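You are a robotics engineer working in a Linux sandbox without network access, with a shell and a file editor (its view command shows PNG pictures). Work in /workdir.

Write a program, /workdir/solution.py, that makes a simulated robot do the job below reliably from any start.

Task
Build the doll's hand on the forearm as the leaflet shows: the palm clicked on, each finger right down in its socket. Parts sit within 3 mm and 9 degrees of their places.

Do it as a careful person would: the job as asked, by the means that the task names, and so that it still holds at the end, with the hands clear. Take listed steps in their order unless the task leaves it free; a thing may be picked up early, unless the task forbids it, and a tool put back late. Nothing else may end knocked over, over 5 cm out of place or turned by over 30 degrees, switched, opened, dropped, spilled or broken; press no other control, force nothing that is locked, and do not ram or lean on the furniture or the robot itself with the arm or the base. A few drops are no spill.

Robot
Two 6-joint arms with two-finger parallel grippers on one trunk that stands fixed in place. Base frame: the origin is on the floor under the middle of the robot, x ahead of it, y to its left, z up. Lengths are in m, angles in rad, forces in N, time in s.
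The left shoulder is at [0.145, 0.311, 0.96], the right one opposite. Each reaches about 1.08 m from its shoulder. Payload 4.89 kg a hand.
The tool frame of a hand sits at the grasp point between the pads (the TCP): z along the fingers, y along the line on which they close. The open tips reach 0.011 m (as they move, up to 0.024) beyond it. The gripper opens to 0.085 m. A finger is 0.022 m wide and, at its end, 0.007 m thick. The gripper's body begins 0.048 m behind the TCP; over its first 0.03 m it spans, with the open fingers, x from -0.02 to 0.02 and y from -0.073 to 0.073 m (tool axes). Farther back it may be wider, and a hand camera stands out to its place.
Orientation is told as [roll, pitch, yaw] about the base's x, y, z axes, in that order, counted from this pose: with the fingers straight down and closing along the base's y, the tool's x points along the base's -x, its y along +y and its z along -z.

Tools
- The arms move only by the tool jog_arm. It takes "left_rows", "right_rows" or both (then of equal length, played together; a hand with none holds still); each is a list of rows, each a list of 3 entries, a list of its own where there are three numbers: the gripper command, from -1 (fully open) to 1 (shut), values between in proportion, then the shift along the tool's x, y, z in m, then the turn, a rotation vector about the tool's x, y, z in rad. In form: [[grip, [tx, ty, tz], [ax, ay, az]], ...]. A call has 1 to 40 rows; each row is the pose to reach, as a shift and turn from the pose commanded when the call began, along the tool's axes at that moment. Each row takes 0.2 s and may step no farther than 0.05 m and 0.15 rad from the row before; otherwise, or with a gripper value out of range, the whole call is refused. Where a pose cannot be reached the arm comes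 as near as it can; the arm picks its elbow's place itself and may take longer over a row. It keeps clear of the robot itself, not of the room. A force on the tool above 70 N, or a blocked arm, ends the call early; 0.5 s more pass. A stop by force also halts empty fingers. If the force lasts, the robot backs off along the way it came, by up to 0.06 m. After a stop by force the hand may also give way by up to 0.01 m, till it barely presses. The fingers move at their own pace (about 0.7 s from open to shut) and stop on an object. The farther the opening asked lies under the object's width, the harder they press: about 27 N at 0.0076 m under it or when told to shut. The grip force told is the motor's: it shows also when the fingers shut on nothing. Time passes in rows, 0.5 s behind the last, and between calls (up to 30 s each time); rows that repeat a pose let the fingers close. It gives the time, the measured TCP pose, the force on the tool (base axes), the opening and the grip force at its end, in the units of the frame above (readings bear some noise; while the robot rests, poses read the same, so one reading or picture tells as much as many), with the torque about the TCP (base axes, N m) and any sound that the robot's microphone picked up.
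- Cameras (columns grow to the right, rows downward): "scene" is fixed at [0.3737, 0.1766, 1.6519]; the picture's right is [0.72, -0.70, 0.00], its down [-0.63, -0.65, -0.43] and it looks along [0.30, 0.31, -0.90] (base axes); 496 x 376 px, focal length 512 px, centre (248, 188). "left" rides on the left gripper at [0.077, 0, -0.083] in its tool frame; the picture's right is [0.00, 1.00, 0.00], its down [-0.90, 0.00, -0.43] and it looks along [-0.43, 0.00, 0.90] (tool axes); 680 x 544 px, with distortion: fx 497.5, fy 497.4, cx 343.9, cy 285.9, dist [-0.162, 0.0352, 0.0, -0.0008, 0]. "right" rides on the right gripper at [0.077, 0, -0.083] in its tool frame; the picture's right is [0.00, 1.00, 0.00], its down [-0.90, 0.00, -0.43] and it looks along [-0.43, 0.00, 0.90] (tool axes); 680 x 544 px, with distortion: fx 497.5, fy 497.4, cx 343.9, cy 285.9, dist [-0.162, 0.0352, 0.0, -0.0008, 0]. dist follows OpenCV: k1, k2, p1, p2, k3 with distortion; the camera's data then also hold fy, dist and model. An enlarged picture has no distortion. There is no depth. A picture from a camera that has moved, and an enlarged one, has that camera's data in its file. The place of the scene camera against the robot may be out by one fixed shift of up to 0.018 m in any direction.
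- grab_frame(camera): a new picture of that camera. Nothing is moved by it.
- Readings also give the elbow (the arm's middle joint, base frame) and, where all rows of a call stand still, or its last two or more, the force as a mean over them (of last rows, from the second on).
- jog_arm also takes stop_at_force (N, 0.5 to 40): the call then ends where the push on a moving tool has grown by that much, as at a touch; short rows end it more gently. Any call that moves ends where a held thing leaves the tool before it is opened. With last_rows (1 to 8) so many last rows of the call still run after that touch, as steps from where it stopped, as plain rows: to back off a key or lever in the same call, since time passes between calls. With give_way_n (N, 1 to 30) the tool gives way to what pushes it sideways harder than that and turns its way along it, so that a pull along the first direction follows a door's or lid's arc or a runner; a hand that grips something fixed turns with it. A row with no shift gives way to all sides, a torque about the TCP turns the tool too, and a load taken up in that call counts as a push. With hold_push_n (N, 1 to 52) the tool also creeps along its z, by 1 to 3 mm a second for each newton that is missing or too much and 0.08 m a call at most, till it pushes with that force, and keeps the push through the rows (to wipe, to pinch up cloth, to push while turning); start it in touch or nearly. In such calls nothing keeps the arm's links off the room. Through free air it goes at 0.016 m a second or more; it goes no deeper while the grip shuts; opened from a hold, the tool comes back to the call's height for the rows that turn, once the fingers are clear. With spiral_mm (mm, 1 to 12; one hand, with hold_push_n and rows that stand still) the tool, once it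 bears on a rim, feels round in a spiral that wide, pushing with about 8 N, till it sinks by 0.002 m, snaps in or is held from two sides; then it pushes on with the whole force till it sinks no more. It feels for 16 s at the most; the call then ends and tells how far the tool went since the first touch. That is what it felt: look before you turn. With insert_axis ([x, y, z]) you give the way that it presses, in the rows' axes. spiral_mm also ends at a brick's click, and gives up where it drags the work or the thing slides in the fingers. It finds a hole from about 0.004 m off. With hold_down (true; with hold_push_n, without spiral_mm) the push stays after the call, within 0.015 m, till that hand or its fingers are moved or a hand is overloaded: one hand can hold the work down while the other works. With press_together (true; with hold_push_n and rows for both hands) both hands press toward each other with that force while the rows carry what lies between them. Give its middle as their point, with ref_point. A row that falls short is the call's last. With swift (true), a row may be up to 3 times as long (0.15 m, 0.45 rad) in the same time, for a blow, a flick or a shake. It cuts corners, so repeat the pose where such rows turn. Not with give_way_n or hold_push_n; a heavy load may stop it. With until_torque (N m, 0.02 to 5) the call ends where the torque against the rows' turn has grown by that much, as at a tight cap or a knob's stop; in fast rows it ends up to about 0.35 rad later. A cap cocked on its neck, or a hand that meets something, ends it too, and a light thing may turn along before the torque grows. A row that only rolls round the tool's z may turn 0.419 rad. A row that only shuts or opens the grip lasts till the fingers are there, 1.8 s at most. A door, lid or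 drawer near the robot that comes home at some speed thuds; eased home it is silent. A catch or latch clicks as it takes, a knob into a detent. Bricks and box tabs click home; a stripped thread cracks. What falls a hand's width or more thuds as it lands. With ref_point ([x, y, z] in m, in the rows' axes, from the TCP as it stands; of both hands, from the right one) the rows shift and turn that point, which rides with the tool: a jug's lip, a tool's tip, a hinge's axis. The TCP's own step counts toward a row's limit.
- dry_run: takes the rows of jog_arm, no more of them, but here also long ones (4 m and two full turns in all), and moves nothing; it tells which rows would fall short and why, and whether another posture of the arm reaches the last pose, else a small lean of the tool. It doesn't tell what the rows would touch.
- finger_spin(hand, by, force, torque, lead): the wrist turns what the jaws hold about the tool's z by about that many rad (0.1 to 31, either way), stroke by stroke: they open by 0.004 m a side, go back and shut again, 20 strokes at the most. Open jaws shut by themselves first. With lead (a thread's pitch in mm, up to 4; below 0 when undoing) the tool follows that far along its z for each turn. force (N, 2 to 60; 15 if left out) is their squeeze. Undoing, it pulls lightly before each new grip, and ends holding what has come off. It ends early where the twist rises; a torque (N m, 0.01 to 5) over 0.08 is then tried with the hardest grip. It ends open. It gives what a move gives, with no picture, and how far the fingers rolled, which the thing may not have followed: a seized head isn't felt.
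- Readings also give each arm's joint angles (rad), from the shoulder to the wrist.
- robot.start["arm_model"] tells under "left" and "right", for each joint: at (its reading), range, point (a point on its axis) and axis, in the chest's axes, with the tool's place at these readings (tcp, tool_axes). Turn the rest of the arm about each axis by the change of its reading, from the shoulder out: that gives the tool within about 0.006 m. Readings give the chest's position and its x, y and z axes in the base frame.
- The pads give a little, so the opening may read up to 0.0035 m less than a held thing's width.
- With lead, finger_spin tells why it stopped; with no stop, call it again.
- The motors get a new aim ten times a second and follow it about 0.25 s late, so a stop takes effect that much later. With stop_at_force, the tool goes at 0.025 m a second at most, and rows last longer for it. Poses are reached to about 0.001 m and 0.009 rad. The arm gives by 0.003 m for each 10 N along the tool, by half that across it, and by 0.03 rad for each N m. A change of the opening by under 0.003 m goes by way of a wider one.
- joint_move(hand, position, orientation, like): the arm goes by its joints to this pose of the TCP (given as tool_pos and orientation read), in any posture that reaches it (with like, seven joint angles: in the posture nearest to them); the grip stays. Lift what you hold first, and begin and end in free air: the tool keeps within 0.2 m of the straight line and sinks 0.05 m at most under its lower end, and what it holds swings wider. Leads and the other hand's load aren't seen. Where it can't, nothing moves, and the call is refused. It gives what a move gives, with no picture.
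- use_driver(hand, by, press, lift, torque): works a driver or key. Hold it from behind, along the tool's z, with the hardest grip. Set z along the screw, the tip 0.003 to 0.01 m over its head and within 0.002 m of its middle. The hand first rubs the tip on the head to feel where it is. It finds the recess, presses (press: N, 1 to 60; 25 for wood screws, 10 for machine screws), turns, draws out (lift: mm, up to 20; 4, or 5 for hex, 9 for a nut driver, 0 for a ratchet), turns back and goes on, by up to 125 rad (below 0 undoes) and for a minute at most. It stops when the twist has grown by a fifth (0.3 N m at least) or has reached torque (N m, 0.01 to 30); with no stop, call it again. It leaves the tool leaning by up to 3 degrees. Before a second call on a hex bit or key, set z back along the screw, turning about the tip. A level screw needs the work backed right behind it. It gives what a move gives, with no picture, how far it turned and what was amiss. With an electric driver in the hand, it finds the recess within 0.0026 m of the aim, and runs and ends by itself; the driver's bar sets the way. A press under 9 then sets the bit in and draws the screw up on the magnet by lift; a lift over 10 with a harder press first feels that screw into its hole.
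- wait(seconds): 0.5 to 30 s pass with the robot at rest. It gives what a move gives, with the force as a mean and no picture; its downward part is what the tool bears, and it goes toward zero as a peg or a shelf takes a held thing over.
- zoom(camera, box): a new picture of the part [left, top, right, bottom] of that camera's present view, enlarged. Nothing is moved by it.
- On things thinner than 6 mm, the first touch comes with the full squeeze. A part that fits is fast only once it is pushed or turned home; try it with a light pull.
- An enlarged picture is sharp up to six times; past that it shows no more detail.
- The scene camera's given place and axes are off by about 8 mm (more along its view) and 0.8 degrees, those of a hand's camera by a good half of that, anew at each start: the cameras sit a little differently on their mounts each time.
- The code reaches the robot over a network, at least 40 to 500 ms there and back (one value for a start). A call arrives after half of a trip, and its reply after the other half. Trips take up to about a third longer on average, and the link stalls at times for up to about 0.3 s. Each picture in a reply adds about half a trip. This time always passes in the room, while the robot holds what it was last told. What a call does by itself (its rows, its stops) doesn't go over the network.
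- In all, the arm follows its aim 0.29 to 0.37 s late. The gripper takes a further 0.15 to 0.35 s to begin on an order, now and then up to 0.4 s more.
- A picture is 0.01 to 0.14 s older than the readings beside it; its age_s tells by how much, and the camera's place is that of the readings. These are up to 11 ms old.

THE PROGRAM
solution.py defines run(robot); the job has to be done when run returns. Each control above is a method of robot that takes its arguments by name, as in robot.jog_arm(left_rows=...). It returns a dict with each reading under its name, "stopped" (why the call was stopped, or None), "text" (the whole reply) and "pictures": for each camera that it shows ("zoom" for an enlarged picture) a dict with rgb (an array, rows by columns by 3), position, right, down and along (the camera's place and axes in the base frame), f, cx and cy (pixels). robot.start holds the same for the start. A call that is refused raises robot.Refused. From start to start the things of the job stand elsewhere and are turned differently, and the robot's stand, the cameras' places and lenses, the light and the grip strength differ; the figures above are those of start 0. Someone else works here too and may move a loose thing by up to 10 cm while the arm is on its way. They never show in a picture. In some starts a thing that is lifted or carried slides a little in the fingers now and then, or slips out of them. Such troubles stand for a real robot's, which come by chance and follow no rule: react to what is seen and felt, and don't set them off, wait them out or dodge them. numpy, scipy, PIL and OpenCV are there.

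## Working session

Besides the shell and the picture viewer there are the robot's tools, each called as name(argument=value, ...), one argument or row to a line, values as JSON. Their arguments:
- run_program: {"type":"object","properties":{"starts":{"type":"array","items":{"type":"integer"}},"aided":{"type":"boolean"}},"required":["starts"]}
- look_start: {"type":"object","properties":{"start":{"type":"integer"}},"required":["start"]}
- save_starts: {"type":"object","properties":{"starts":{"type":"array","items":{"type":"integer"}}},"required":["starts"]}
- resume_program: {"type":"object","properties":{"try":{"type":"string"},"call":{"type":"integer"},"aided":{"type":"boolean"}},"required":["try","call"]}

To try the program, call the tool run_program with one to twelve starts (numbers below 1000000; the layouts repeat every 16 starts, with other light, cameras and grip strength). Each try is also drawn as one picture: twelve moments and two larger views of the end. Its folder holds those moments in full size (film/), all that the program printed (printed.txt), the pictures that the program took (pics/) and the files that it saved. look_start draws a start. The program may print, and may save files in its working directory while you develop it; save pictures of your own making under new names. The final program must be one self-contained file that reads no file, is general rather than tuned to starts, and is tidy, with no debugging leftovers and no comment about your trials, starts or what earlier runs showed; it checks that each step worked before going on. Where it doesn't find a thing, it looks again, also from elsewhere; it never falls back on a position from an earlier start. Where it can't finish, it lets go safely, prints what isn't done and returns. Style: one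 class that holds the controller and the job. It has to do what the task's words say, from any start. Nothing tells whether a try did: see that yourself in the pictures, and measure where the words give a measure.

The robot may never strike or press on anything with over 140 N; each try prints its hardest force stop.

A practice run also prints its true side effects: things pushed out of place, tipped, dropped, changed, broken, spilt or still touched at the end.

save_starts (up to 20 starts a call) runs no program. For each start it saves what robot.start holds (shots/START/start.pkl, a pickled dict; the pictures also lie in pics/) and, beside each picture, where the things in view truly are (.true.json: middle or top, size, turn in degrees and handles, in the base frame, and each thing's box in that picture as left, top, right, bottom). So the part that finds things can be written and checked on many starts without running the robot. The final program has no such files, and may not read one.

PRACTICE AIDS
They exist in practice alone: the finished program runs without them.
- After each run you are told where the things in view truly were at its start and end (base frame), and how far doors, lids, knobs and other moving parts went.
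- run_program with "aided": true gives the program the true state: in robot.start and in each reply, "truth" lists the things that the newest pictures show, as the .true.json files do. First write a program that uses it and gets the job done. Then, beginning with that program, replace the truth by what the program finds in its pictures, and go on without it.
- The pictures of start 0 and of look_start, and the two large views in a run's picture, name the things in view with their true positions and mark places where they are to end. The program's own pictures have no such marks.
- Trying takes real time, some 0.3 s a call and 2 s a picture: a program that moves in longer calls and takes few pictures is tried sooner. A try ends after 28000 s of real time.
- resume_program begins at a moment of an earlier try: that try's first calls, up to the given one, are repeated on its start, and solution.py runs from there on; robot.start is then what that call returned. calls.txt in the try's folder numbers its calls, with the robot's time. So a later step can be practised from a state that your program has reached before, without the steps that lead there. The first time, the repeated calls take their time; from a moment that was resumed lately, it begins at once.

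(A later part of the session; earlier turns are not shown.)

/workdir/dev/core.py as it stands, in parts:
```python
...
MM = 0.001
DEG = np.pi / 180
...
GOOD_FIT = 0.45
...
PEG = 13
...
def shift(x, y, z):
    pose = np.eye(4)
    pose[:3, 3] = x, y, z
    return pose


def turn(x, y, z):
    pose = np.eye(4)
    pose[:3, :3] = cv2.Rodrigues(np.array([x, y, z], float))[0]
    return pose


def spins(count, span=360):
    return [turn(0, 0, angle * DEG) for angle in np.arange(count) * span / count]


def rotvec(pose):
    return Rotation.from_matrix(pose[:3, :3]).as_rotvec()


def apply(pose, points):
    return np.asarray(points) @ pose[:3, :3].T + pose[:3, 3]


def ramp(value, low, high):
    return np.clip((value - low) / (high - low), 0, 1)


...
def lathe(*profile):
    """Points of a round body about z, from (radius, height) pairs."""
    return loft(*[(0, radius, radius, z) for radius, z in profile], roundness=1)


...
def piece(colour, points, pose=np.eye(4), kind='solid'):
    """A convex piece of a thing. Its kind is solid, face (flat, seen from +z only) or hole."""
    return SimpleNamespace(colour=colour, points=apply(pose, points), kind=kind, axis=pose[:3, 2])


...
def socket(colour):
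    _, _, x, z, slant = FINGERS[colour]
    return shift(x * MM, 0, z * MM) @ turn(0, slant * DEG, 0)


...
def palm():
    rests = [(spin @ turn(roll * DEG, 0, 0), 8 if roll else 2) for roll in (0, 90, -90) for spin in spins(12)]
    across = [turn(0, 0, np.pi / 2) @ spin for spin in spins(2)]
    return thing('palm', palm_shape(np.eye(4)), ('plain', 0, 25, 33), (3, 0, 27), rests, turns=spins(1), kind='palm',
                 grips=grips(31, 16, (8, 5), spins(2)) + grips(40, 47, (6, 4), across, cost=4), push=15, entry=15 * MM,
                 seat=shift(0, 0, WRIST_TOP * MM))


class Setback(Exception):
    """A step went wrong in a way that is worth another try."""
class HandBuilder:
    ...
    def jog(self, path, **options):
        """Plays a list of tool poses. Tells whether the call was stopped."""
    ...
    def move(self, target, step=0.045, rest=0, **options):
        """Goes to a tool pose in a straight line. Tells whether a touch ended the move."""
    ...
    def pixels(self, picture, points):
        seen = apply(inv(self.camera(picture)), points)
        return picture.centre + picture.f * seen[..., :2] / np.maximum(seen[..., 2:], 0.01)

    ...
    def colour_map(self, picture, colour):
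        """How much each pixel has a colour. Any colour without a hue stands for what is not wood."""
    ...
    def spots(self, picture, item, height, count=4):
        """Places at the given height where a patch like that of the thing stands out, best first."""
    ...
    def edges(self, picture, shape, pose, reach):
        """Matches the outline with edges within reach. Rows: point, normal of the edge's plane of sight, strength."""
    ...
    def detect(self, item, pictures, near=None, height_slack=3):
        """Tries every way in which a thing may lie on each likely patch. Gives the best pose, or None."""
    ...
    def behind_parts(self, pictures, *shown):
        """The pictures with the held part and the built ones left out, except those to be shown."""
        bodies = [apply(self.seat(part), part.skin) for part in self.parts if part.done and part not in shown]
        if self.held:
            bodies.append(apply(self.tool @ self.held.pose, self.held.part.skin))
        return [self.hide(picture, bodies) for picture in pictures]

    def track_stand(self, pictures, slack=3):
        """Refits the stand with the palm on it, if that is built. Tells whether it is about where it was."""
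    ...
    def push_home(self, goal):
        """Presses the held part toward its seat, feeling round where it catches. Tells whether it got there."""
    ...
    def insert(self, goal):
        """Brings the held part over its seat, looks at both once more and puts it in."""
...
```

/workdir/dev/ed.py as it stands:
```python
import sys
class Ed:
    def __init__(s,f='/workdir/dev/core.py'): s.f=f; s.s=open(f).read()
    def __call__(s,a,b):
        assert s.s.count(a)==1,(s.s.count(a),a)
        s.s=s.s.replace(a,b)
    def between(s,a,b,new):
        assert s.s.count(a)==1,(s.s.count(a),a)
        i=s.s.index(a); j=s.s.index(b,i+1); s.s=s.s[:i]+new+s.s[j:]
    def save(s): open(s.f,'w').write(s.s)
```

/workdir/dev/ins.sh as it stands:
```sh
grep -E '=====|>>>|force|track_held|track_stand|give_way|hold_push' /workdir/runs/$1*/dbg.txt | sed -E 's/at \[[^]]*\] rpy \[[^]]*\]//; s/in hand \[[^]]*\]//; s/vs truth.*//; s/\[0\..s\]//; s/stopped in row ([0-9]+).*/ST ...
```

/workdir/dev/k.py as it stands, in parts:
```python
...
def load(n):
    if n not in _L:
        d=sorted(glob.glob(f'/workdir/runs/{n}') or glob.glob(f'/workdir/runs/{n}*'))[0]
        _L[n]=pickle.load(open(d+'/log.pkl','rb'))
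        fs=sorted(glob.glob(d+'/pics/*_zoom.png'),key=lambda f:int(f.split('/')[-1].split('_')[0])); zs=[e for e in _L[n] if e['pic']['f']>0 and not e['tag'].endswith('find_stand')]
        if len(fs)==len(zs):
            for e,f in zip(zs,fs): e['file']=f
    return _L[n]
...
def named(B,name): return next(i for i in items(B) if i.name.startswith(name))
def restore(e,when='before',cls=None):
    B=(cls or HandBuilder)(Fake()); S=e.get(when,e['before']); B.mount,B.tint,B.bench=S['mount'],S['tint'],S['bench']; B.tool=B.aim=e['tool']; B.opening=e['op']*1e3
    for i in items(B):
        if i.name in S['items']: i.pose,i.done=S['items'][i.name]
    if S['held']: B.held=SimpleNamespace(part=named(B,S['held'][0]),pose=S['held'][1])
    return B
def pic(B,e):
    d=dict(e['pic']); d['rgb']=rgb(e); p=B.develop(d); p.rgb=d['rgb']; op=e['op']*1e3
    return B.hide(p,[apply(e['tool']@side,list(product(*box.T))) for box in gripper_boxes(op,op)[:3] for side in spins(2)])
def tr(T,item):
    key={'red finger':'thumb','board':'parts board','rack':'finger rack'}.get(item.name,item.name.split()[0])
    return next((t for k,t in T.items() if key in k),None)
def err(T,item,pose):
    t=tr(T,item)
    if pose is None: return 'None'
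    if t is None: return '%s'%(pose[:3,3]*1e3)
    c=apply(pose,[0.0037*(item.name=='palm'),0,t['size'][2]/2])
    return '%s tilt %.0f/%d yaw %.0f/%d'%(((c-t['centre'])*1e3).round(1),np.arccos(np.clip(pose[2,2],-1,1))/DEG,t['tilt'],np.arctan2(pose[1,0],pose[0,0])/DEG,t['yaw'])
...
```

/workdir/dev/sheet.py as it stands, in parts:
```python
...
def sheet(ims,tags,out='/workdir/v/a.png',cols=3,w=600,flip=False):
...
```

resume_program(
  try="runs/014_start1",
  call=109,
  aided=true,
)

```text
start 1: the program ran to its end; ended at 483 s after 108 calls; force stops 0; side effects: hd little is still touched; picture: runs/016_start1/film.png
truly, at the start (base frame, m): forearm stand middle [0.621, 0.335, 0.783], turned -123.0 degrees; lace cuff middle [0.611, 0.238, 0.743], turned -104.0 degrees; purple-tipped finger middle [0.605, 0.487, 0.761], turned -99.0 degrees; pink-tipped finger middle [0.598, 0.439, 0.758], turned -99.0 degrees; red-tipped thumb middle [0.646, 0.456, 0.757], turned -99.0 degrees; yellow-tipped finger middle [0.694, 0.473, 0.764], turned -99.0 degrees; green-tipped finger middle [0.687, 0.425, 0.762], turned -99.0 degrees; gold ring middle [0.538, 0.167, 0.734], turned -43.0 degrees; doll palm middle [0.664, 0.17, 0.754], turned 159.0 degrees; finger rack middle [0.646, 0.456, 0.74], turned -99.0 degrees; small parts board middle [0.614, 0.237, 0.74], turned -104.0 degrees
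truly, at the end (base frame, m): forearm stand middle [0.62, 0.336, 0.783], turned -122.0 degrees; lace cuff middle [0.62, 0.335, 0.809], turned -93.0 degrees; purple-tipped finger middle [0.605, 0.486, 0.761], turned -99.0 degrees; pink-tipped finger middle [0.636, 0.361, 0.899], turned -63.0 degrees; red-tipped thumb middle [0.646, 0.456, 0.757], turned -99.0 degrees; gold ring middle [0.538, 0.167, 0.734], turned -43.0 degrees; doll palm middle [0.618, 0.332, 0.846], turned -122.0 degrees; finger rack middle [0.646, 0.456, 0.74], turned -99.0 degrees; small parts board middle [0.614, 0.237, 0.74], turned -104.0 degrees; hand leaflet middle [0.95, 0.364, 0.863], turned -105.0 degrees; closed laptop middle [0.726, 0.711, 0.738], turned -9.0 degrees
calls 217 pictures 18 t 483 cpu 3
```

```bash
cd /workdir/dev; ./ins.sh 016
```

```text
 give (0, 0)  held q [0.74, 0.74, 0.24] moved [ 0. -0.2 0.1] [-0.1 -0.2 0. ]   stand True q 0.88 [0.1 0.1 0.8] tilt 0 yaw -123 (true 0 -123   move x19 err [-0.2 0.1 -4.5] [ 5. 0. -0.] F [3.2, 3.4, 8.4] op 0.0082   >>> give [ 0.2 -0.1 -1.5]  force [ -0.4 -1. -10. ] 
 give (1.1, 0)  held q [0.75, 0.75, 0.76] moved [-0. -0.2 0.7] [ 0. -0.1 0. ]   stand True q 0.87 [-0.2 -0.1 0.8] tilt 0 yaw -123 (true 0 -123   move x19 err [-0.2 0. -4.1] [-2. -0. -2.] F [-1.0, 2.2, 6.7] op 0.0082   >>> give [ 1.4 0.1 -1.9]  force [ 1.7 0.2 -7.5] 
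 give (0, 1.1)  held q [0.74, 0.74, 0.29] moved [-0.1 -0.2 0.7] [-0. -0.2 0. ]   stand True q 0.90 [-0. -0.1 0.8] tilt 0 yaw -123 (true 0 -123   move x18 err [-0.6 -0.4 -4.2] [2. 4. 0.] F [0.1, 0.4, 1.9] op 0.0082 STOP  >>> give [ 0.4 0.6 -1.8]  force [-0.2 0.2 -0.5] 
 give (-1.1, 0)  held q [0.75, 0.75, 0.24] moved [-0.1 -0.2 0.6] [-0.1 -0.3 0. ]   stand True q 0.88 [-0. 0. 0.8] tilt 0 yaw -123 (true 0 -123   move x19 err [-1.6 0.2 -4.2] [ 5. -5. 0.] F [1.5, 1.5, 9.9] op 0.0082   >>> give [ 0.7 -0. -1.7]  force [ 2. -0.5 -9.6] 
 give (0, -1.1)  held q [0.74, 0.75, 0.26] moved [-0.1 -0. 0.5] [-0.1 -0.4 0. ]   stand True q 0.90 [-0. -0.1 0.8] tilt 0 yaw -123 (true 0 -123   move x19 err [ 0.1 0.2 -16.5] [-1. 1. -3.] F [0.0, 1.3, 0.7] op 0.0082 STOP  >>> give [-0. -0.8 10.5]  force [ 0.3 1.1 -0.6] 
 give (-1, -1)  held q [0.75, 0.75, 0.26] moved [-0.1 -0.1 0.2] [-0.1 -0.4 0. ]   stand True q 0.89 [0.1 0. 0.8] tilt 0 yaw -123 (true 0 -123   move x19 err [ 0.2 -0.4 -17.6] [-2. 1. -2.] F [0.1, 0.4, 1.7] op 0.0082 STOP  >>> give [-1.2 -1.1 11.6]  force [-0.4 1.3 -0.7] 
 push (0, 0)  held q [0.81, 0.81, 0.22] moved [-0.2 -0.1 0.1] [-0.1 -0.3 0. ]   stand True q 0.90 [ 0. -0. 0.8] tilt 0 yaw -123 (true 0 -123   x25 err [-0.4 0. 16. ] [ 1. -5. -1.] F [2.0, 4.0, 9.6] op 0.0076   >>> push [ 0.6 -0.1 -1.2]  force [ -1.1 0.2 -10.5] 
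 push (1.1, 0)  held q [0.8, 0.8, 0.81] moved [-0.3 -0.1 0.4] [-0.1 -0.3 0. ]   stand True q 0.90 [ 0. -0.1 0.8] tilt 0 yaw -123 (true 0 -123   x25 err [ 0. 0.4 16.8] [-0. -1. 6.] F [1.5, 2.3, 9.0] op 0.0076   >>> push [ 1. 0.1 -1.8]  force [-0. -1.2 -9.1] 
 push (0, 1.1)  held q [0.75, 0.75, 0.22] moved [-0.3 -0.2 0.6] [-0.1 -0.2 0. ]   stand True q 0.89 [-0.1 -0.2 0.8] tilt 0 yaw -123 (true 0 -123   x25 err [-0.3 -0.2 17.1] [ 3. -2. -1.] F [2.2, 2.5, 6.7] op 0.0076   >>> push [ 0.5 0.7 -1.9]  force [-0.2 -0.7 -7.4] 
 push (-1.1, 0)  held q [0.79, 0.78, 0.24] moved [-0.4 -0.1 0.7] [-0.1 -0.3 0. ]   stand True q 0.89 [ 0. -0.1 0.8] tilt 0 yaw -123 (true 0 -123   x25 err [-1.4 0.4 16.3] [-3. -6. 5.] F [2.6, 0.8, 6.3] op 0.0076   >>> push [ 0.7 0.2 -2. ]  force [ 0.7 -1.2 -6.7] 
 push (0, -1.1)  held q [0.78, 0.76, 0.23] moved [-0.4 -0.2 0.4] [-0.1 -0.3 0. ]   stand True q 0.89 [-0.3 -0.2 0.8] tilt 0 yaw -123 (true 0 -123   x25 err [-0.5 0.8 16.7] [-2. -7. -2.] F [2.1, 4.0, 7.9] op 0.0076   >>> push [ 0.8 -0.5 -1.6]  force [-0.4 0.2 -9.8] 
 push (-1, -1)  held q [0.81, 0.8, 0.8] moved [-0.4 -0. 1. ] [-0.1 -0.2 0. ]   stand True q 0.88 [-0.4 -0.3 0.8] tilt 0 yaw -123 (true 0 -123   x25 err [-0.4 -0.5 4.2] [0. 2. 3.] F [1.6, 3.8, 9.8] op 0.0076   >>> push [-0.6 -1.6 10.8]  force [ -0.4 1.2 -10.9] 
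 plain (0, 0)  held q [0.76, 0.76, 0.21] moved [-0.4 -0.2 0.7] [-0.1 -0.4 0. ]   stand True q 0.89 [-0.2 -0.5 0.8] tilt 0 yaw -123 (true 0 -123   move x19 err [-0.5 0.4 -4.1] [ 3. -3. -3.] F [3.6, 2.6, 7.9] op 0.0076   >>> plain [ 0.7 0.3 -1.9]  force [-0.8 0.2 -9.6] 
 plain (1.1, 0)  held q [0.77, 0.75, 0.25] moved [-0.4 -0.3 0.9] [-0.2 -0.7 0. ]   stand True q 0.91 [-0.3 -0.5 0.8] tilt 0 yaw -123 (true 0 -123   move x19 err [-0.4 -0.1 -3.7] [4. 2. 8.] F [0.9, 2.0, 7.4] op 0.0076   >>> plain [ 1.4 -0.3 -2.3]  force [ 1.3 -1. -6.1] 
 plain (0, 1.1)  held q [0.74, 0.75, 0.24] moved [-0.4 -0.3 0.7] [-0.1 -0.9 0. ]   stand True q 0.88 [-0.1 -0.6 0.8] tilt 0 yaw -123 (true 0 -123   move x18 err [-0.4 -0.6 -3.9] [-0. -4. -2.] F [3.5, 3.9, 8.7] op 0.0076   >>> plain [ 0.6 0.5 -2.1]  force [-2.2 -0.9 -9.9] 
 plain (-1.1, 0)  held q [0.74, 0.74, 0.25] moved [-0.4 -0.4 1.2] [-0.1 -1. 0. ]   stand True q 0.88 [ 0.4 -0.7 0.8] tilt 0 yaw -122 (true 0 -122   move x19 err [-0.7 0.3 -3.6] [ 3. -6. -3.] F [3.8, 4.4, 3.8] op 0.0076   >>> plain [-0. 0.2 -2.4]  force [-3.5 -0. -4.6] 
 plain (0, -1.1)  held q [0.74, 0.73, 0.58] moved [ 0.1 -0.3 1.5] [-0.1 -2.7 0. ]   stand True q 0.87 [ 0.2 -1. 0.8] tilt 0 yaw -122 (true 0 -122   move x18 err [ 1.2 -0. -15.1] [-3. -7. 2.] F [-0.4, 2.5, 1.1] op 0.0076 STOP  >>> plain [-0.1 -0.9 9.1]  force [-2.3 3.1 -1.6] 
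 plain (-1, -1)  held q [0.78, 0.78, 0.21] moved [0.2 0. 1. ] [-0. -3.2 0. ]   stand True q 0.87 [ 0.2 -0.6 0.8] tilt 0 yaw -122 (true 0 -122   move x19 err [ 1. -0.2 -16.4] [-2. 3. 2.] F [0.7, 1.6, 1.4] op 0.0076 STOP  >>> plain [-1.3 -1. 10.5]  force [-0.3 0.3 -0.9] 
```

```bash
cd /workdir/dev; cat > k3.py <<'EOF'
from k import *
class V(HandBuilder):
    def anchors(s,item,pictures,height):
        r=super().anchors(item,pictures,height); t=tr(s.T,item); print('   anchors',[((a-t['centre'])*1e3).round().tolist() for a in r]); return r
    def fit(s,*a,**k):
        q,p=super().fit(*a,**k); s.q=q; return q,p
    def stands_out(s,item,picture,pose):
        r=super().stands_out(item,picture,pose); print('      q %.2f so %.2f'%(s.q,r),err(s.T,item,pose)); return r
for a in sys.argv[2:]:
    n,q=a.split(':'); L=load(n); I=[int(i) for i in q.split(',')]; e=L[I[-1]]; B=restore(e,'before',V); B.T=e['T']; it=named(B,sys.argv[1]); t0=time.time()
    print(a); P=[pic(B,L[i]) for i in I]
    pose=B.detect(it,P,near=np.array(tr(B.T,it)['centre']) if len(I)>1 else None); print('  =>',err(B.T,it,pose),'%.1fs'%(time.time()-t0))
EOF
python3 k3.py palm 014_start0:9 014_start1:9 014_start11:9 014_start0:20 014_start0:21,22
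```

```text
014_start0:9
   anchors [[80.0, 71.0, -4.0], [52.0, 83.0, -4.0], [5.0, 2.0, -4.0], [-36.0, -67.0, -4.0]]
  => None 1.5s
014_start1:9
   anchors [[-199.0, 88.0, 3.0], [-49.0, 132.0, 3.0], [-196.0, 116.0, 3.0], [-71.0, 151.0, 3.0]]
  => None 1.5s
014_start11:9
   anchors [[-1.0, -0.0, 3.0], [12.0, 206.0, 3.0], [87.0, 228.0, 3.0], [5.0, 234.0, 3.0]]
      q 0.56 so 1.00 [ 4.4 -2.4 -5.9] tilt 101/0 yaw 53/49
  => [ 4.4 -2.4 -5.9] tilt 101/0 yaw 53/49 1.5s
014_start0:20
   anchors [[-2.0, 0.0, 6.0], [48.0, 78.0, 6.0], [145.0, 241.0, 6.0], [23.0, 19.0, 6.0]]
      q 0.63 so 1.00 [ 2.6 -1.1 -4. ] tilt 109/68 yaw -23/-26
      q 0.77 so 0.01 [162.  261.9  -7.1] tilt 90/68 yaw -59/-26
      q 0.74 so 0.01 [162.5 261.8  -7.1] tilt 91/68 yaw -57/-26
  => [ 2.6 -1.1 -4. ] tilt 109/68 yaw -23/-26 1.5s
014_start0:21,22
   anchors [[1.0, 1.0, -3.0], [32.0, 21.0, 4.0], [-8.0, 29.0, 91.0], [65.0, 17.0, -4.0]]
  => None 1.5s
```

```bash
cd /workdir/dev; cat > k4.py <<'EOF'
from k import *
out=[]
def truepose(t): return shift(*t['centre'])@turn(0,0,t['yaw']*DEG)@shift(-0.0037,0,-0.024)
def show(B,p,it,pose):
    q,pose=B.fit([p],it.shape,pose,(3,3,3,2,2,5),shift(*apply(pose,it.middle)))
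    im=np.clip(p.rgb*1.3,0,255).astype(np.uint8); r=B.edges(p,it.shape,pose,0.8*MM); px=B.pixels(p,apply(pose,r[:,:3])); c=B.pixels(p,apply(pose,it.middle)).astype(int)
    h=int(1.3*np.abs(px-c).max()); k=240/h
    M=np.array([[k,0,240-k*c[0]],[0,k,192-k*c[1]]]); a=cv2.warpAffine(im,M,(480,384),flags=cv2.INTER_CUBIC); b=cv2.warpAffine((np.dstack([B.colour_map(p,'plain'),B.colour_map(p,'plain'),B.colour_map(p,'gold')])*255).astype(np.uint8),M,(480,384))
    for x,s in zip(px@M[:,:2].T+M[:,2],r[:,6]): cv2.circle(a,tuple(x.astype(int)),2,(int(255*(1-s)),int(255*s),0),-1)
    print(q); out.extend([a,b])
for n,i in(('014_start0',9),('014_start1',9),('014_start11',9)):
    e=load(n)[i]; B=restore(e); show(B,pic(B,e),B.palm,truepose(tr(e['T'],B.palm)))
L=load('014_start0'); B=restore(L[20],'after'); P=[pic(B,L[i]) for i in(21,22)]; mid=np.array(tr(L[20]['T'],B.palm)['centre'])
for roll in (60,68,75,90,-68,-90):
  for yaw in (-26,154):
    rest=turn(0,0,yaw*DEG)@turn(roll*DEG,0,0); g=shift(*mid-apply(rest,B.palm.middle))@rest
    q,pose=B.fit(P,B.palm.shape,g,(30,30,12,15,15,30),shift(*mid),np.geomspace(12,.8,7)); print(roll,yaw,'%.2f'%q,err(L[20]['T'],B.palm,pose))
    if (roll,yaw)==(68,-26) or q>.5: best=pose
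show(B,P[0],B.palm,best)
sheet(out,['']*8,cols=4,w=480,flip=True)
EOF
python3 k4.py
```

```text
0.41476357383062734
0.3815116475290558
0.4716246350843454
60 -26 0.09 [-1.   1.5  2.6] tilt 61/68 yaw -34/-26
60 154 0.18 [-0.7 -0.1 -0.1] tilt 55/68 yaw 157/-26
68 -26 0.09 [ 1.1  0.5 -1.5] tilt 77/68 yaw -32/-26
68 154 0.17 [-0.1 -0.4 -2.3] tilt 57/68 yaw 158/-26
75 -26 0.10 [ 1.6 -0.5 -1.2] tilt 86/68 yaw -32/-26
75 154 0.16 [ 0.5 -1.1 -5.2] tilt 77/68 yaw 162/-26
90 -26 0.10 [ 1.3 -0.6  0.8] tilt 99/68 yaw -33/-26
90 154 0.18 [ 1.4 -1.5 -7. ] tilt 84/68 yaw 160/-26
-68 -26 0.35 [ 0.  -0.5 -1.1] tilt 63/68 yaw -30/-26
-68 154 0.13 [-1.8  2.7  7.9] tilt 77/68 yaw 154/-26
-90 -26 0.29 [-1.  -1.3  4.8] tilt 108/68 yaw -24/-26
-90 154 0.13 [-2.3  3.1  7.2] tilt 96/68 yaw 156/-26
0.10061705758402839
```

View /workdir/v/a.png

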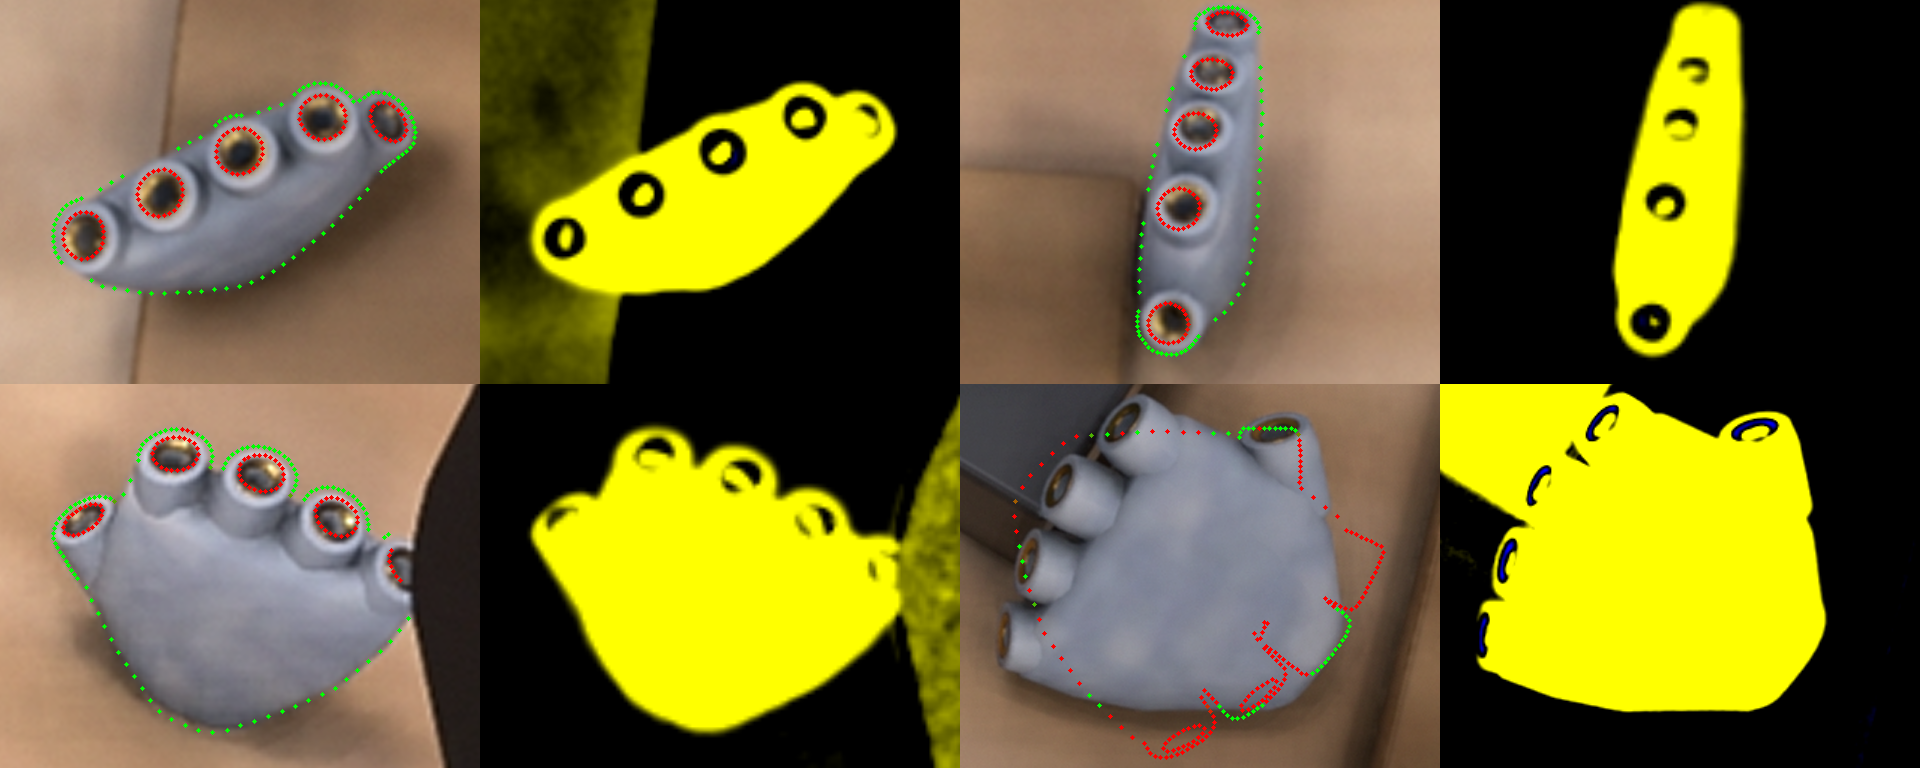

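```bash
cd /workdir/dev; cat > e1.py <<'EOF'
from ed import Ed
e=Ed()
e("piece('gold', lathe((3.25, 0)), pose @ socket(colour), 'face')","piece('brass', lathe((3.25, 0)), pose @ socket(colour), 'face')")
e("""            else:
                found = ramp(u + v, 0.34, 0.1)""","""            elif colour == 'brass':
                found = ramp(u + v, -0.1, 0.35)
            else:
                found = ramp(u + v, 0.34, 0.1)""")
e("rests = [(spin @ turn(roll * DEG, 0, 0), 8 if roll else 2) for roll in (0, 90, -90) for spin in spins(12)]",
  "rests = [(spin @ turn(roll * DEG, 0, 0), 15 if roll else 2) for roll in (0, 65, -65, 100, -100) for spin in spins(12)]")
e("""        if reply['stopped'] or norm(error[:3, 3]) > 4 * MM or 'hold_push_n' in options:
            self.aim = self.tool
        else:
            self.aim = path[-1] @ shift(*0.3 * error[:3, 3]) @ turn(*0.3 * rotvec(error))
""","""        calm = len(path) > 1 and path[-1] is path[-2]
        if reply['stopped'] or options or norm(error[:3, 3]) > (1.5 if calm else 10) * MM:
            self.aim = self.tool
        else:
            self.aim = path[-1] @ shift(*0.25 * calm * error[:3, 3]) @ turn(*0.25 * calm * rotvec(error))
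""")
e.between("        for _ in range(2):\n            if norm((self.tool - target)[:3, 3]) > 0.5 * MM","    def aloft","""        if norm((self.tool - target)[:3, 3]) > 1.2 * MM:
            self.jog([target] * 2)

""")
e("(0.4, 0.3, 4, 0.5, 2, 0.5), axes","(0.05, 0.3, 4, 0.5, 2, 0.5), axes")
e.between("    def push_home(","    def insert(",'''    def push_home(self, goal):
        """Presses the held part toward its seat, giving way sideways. Tells whether it got there."""
        part = self.held.part
        self.sounds = ''
        for feel in ({'give_way_n': 1}, {'spiral_mm': 2.5}):
            self.jog([self.aim] * 28, hold_push_n=part.push, insert_axis=(-self.held.pose[:3, 2]).tolist(), **feel)
            height = (inv(self.stand.pose @ goal) @ self.tool @ self.held.pose)[2, 3]
            if 'snap' in self.sounds if part is self.palm else height < (2 if part.kind == 'finger' else 8) * MM:
                return True
        return height < 2 * MM

''')
e("kind='hoop', push=5","kind='hoop', push=4")
e("push=6, entry=PEG","push=9, entry=PEG")
e("push=15, entry=15","push=18, entry=15")
e("""        self.move(self.aim @ shift(0, 0, -0.05), 0.02)
""","""        self.move(self.aim @ shift(0, 0, -0.05), 0.02, rest=2)
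        self.grip = -1.0
""")
e("""            part, self.held = self.held.part, None
""","""            part, self.held, self.grip = self.held.part, None, -1.0
""")
e.between("        quality, pose = self.fit(self.behind_parts(pictures, self.palm), shape","    def look_twice",'''        pictures, slacks = self.behind_parts(pictures, self.palm), (slack, slack, 0.02, 0.01, 0.01, slack)
        quality, pose = max((self.fit(pictures, shape, guess, slacks, guess, np.geomspace(reach, 0.7, 7))
                             for guess in (self.stand.pose, *guesses) for reach in (2.5, 2 * slack)), key=lambda found: found[0])
        if quality > GOOD_FIT:
            self.stand.pose = pose
        return quality > GOOD_FIT

''')
e("def track_stand(self, pictures, slack=3):","def track_stand(self, pictures, slack=4, guesses=()):")
e.between("            for spot in self.spots(picture, self.stand, self.bench + self.stand.middle[2]):","        raise Setback('the stand is nowhere to be seen')\n\n    def take_stock",'''            guesses = [shift(*(spot - before[:3, 3])[:2], 0) @ before @ turn(0, 0, angle * DEG) for angle in (0, 25, -25, 50, -50)
                       for spot in self.spots(picture, self.stand, self.bench + self.stand.middle[2])]
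            if self.track_stand([picture], 8, guesses):
                return
''')
e("if not self.track_stand([picture], 1.5):","if not self.track_stand([picture], 2):")
e.save()
EOF
python3 e1.py; python3 k3.py palm 014_start0:9 014_start1:9 014_start11:9 014_start0:20 014_start0:21,22 014_start0:16,17
```

```text
014_start0:9
   anchors [[80.0, 71.0, -4.0], [52.0, 83.0, -4.0], [5.0, 2.0, -4.0], [-36.0, -67.0, -4.0]]
      q 0.89 so 1.00 [-1.7 -0.   5. ] tilt 0/0 yaw -68/-69
      q 0.90 so 1.00 [-1.7 -0.   5. ] tilt 0/0 yaw -68/-69
  => [-1.7 -0.   5. ] tilt 0/0 yaw -68/-69 2.4s
014_start1:9
   anchors [[-199.0, 88.0, 3.0], [-49.0, 132.0, 3.0], [-196.0, 116.0, 3.0], [-71.0, 151.0, 3.0]]
  => None 2.3s
014_start11:9
   anchors [[-1.0, -0.0, 3.0], [12.0, 206.0, 3.0], [87.0, 228.0, 3.0], [5.0, 234.0, 3.0]]
      q 0.57 so 1.00 [-0.5  1.3  1.9] tilt 103/0 yaw 52/49
      q 0.72 so 1.00 [-4.4  4.1  7.1] tilt 0/0 yaw 49/49
      q 0.72 so 1.00 [-4.3  4.1  7. ] tilt 0/0 yaw 49/49
      q 0.73 so 1.00 [-4.4  4.1  7.1] tilt 0/0 yaw 49/49
  => [-4.4  4.1  7.1] tilt 0/0 yaw 49/49 2.3s
014_start0:20
   anchors [[-2.0, 0.0, 6.0], [48.0, 78.0, 6.0], [145.0, 241.0, 6.0], [23.0, 19.0, 6.0]]
      q 0.65 so 1.00 [ 2.3 -0.9 -2.9] tilt 113/68 yaw -23/-26
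      q 0.76 so 0.07 [159.8 260.2  -6.9] tilt 97/68 yaw -59/-26
      q 0.74 so 0.09 [158.  260.8  -6.9] tilt 98/68 yaw -56/-26
  => [ 2.3 -0.9 -2.9] tilt 113/68 yaw -23/-26 2.3s
014_start0:21,22
   anchors [[1.0, 1.0, -3.0], [32.0, 21.0, 4.0], [-8.0, 29.0, 91.0], [65.0, 17.0, -4.0]]
  => None 2.3s
014_start0:16,17
   anchors [[4.0, 2.0, 0.0], [45.0, 65.0, 9.0], [79.0, 84.0, -29.0], [-28.0, 8.0, 16.0]]
      q 0.63 so 1.00 [-0.3  0.3 -0.5] tilt 1/0 yaw -69/-69
      q 0.63 so 1.00 [-0.3  0.3 -0.5] tilt 1/0 yaw -69/-69
  => [-0.3  0.3 -0.5] tilt 1/0 yaw -69/-69 2.4s
```

```bash
cd /workdir/dev; cat > k4.py <<'EOF'
from k import *
out=[]
def show(B,p,it,pose):
    im=np.clip(p.rgb*1.3,0,255).astype(np.uint8); r=B.edges(p,it.shape,pose,0.8*MM); px=B.pixels(p,apply(pose,r[:,:3])); c=B.pixels(p,apply(pose,it.middle)).astype(int)
    h=int(1.3*np.abs(px-c).max()); k=320/h
    M=np.array([[k,0,320-k*c[0]],[0,k,256-k*c[1]]]); a=cv2.warpAffine(im,M,(640,512),flags=cv2.INTER_CUBIC)
    for x,s in zip(px@M[:,:2].T+M[:,2],r[:,6]): cv2.circle(a,tuple(x.astype(int)),2,(int(255*(1-s)),int(255*s),0),-1)
    out.append(a)
L=load('014_start0'); B=restore(L[20],'after'); P=[pic(B,L[i]) for i in(21,22)]; mid=np.array(tr(L[20]['T'],B.palm)['centre'])
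rest=turn(0,0,-26*DEG)@turn(-68*DEG,0,0); g=shift(*mid-apply(rest,B.palm.middle))@rest
for last in (.8,1.5,2):
    q,pose=B.fit(P,B.palm.shape,g,(30,30,12,15,15,30),shift(*mid),np.geomspace(12,last,7)); print('%.2f'%q,err(L[20]['T'],B.palm,pose))
for p in P: show(B,p,B.palm,pose)
B=restore(L[17],'after'); 
for i in(16,17): show(B,pic(B,L[i]),B.palm,B.palm.pose)
for n in ('014_start1','014_start11'):
    e=load(n)[21]; B=restore(e,'after'); show(B,pic(B,e),B.palm,B.palm.pose)
sheet(out,['']*8,cols=3,w=640,flip=True)
EOF
python3 k4.py
```

```text
0.46 [ 0.5 -0.3 -0.5] tilt 71/68 yaw -24/-26
0.60 [ 0.5 -0.3 -0.4] tilt 71/68 yaw -24/-26
0.67 [ 0.5 -0.4 -0.5] tilt 71/68 yaw -24/-26
```

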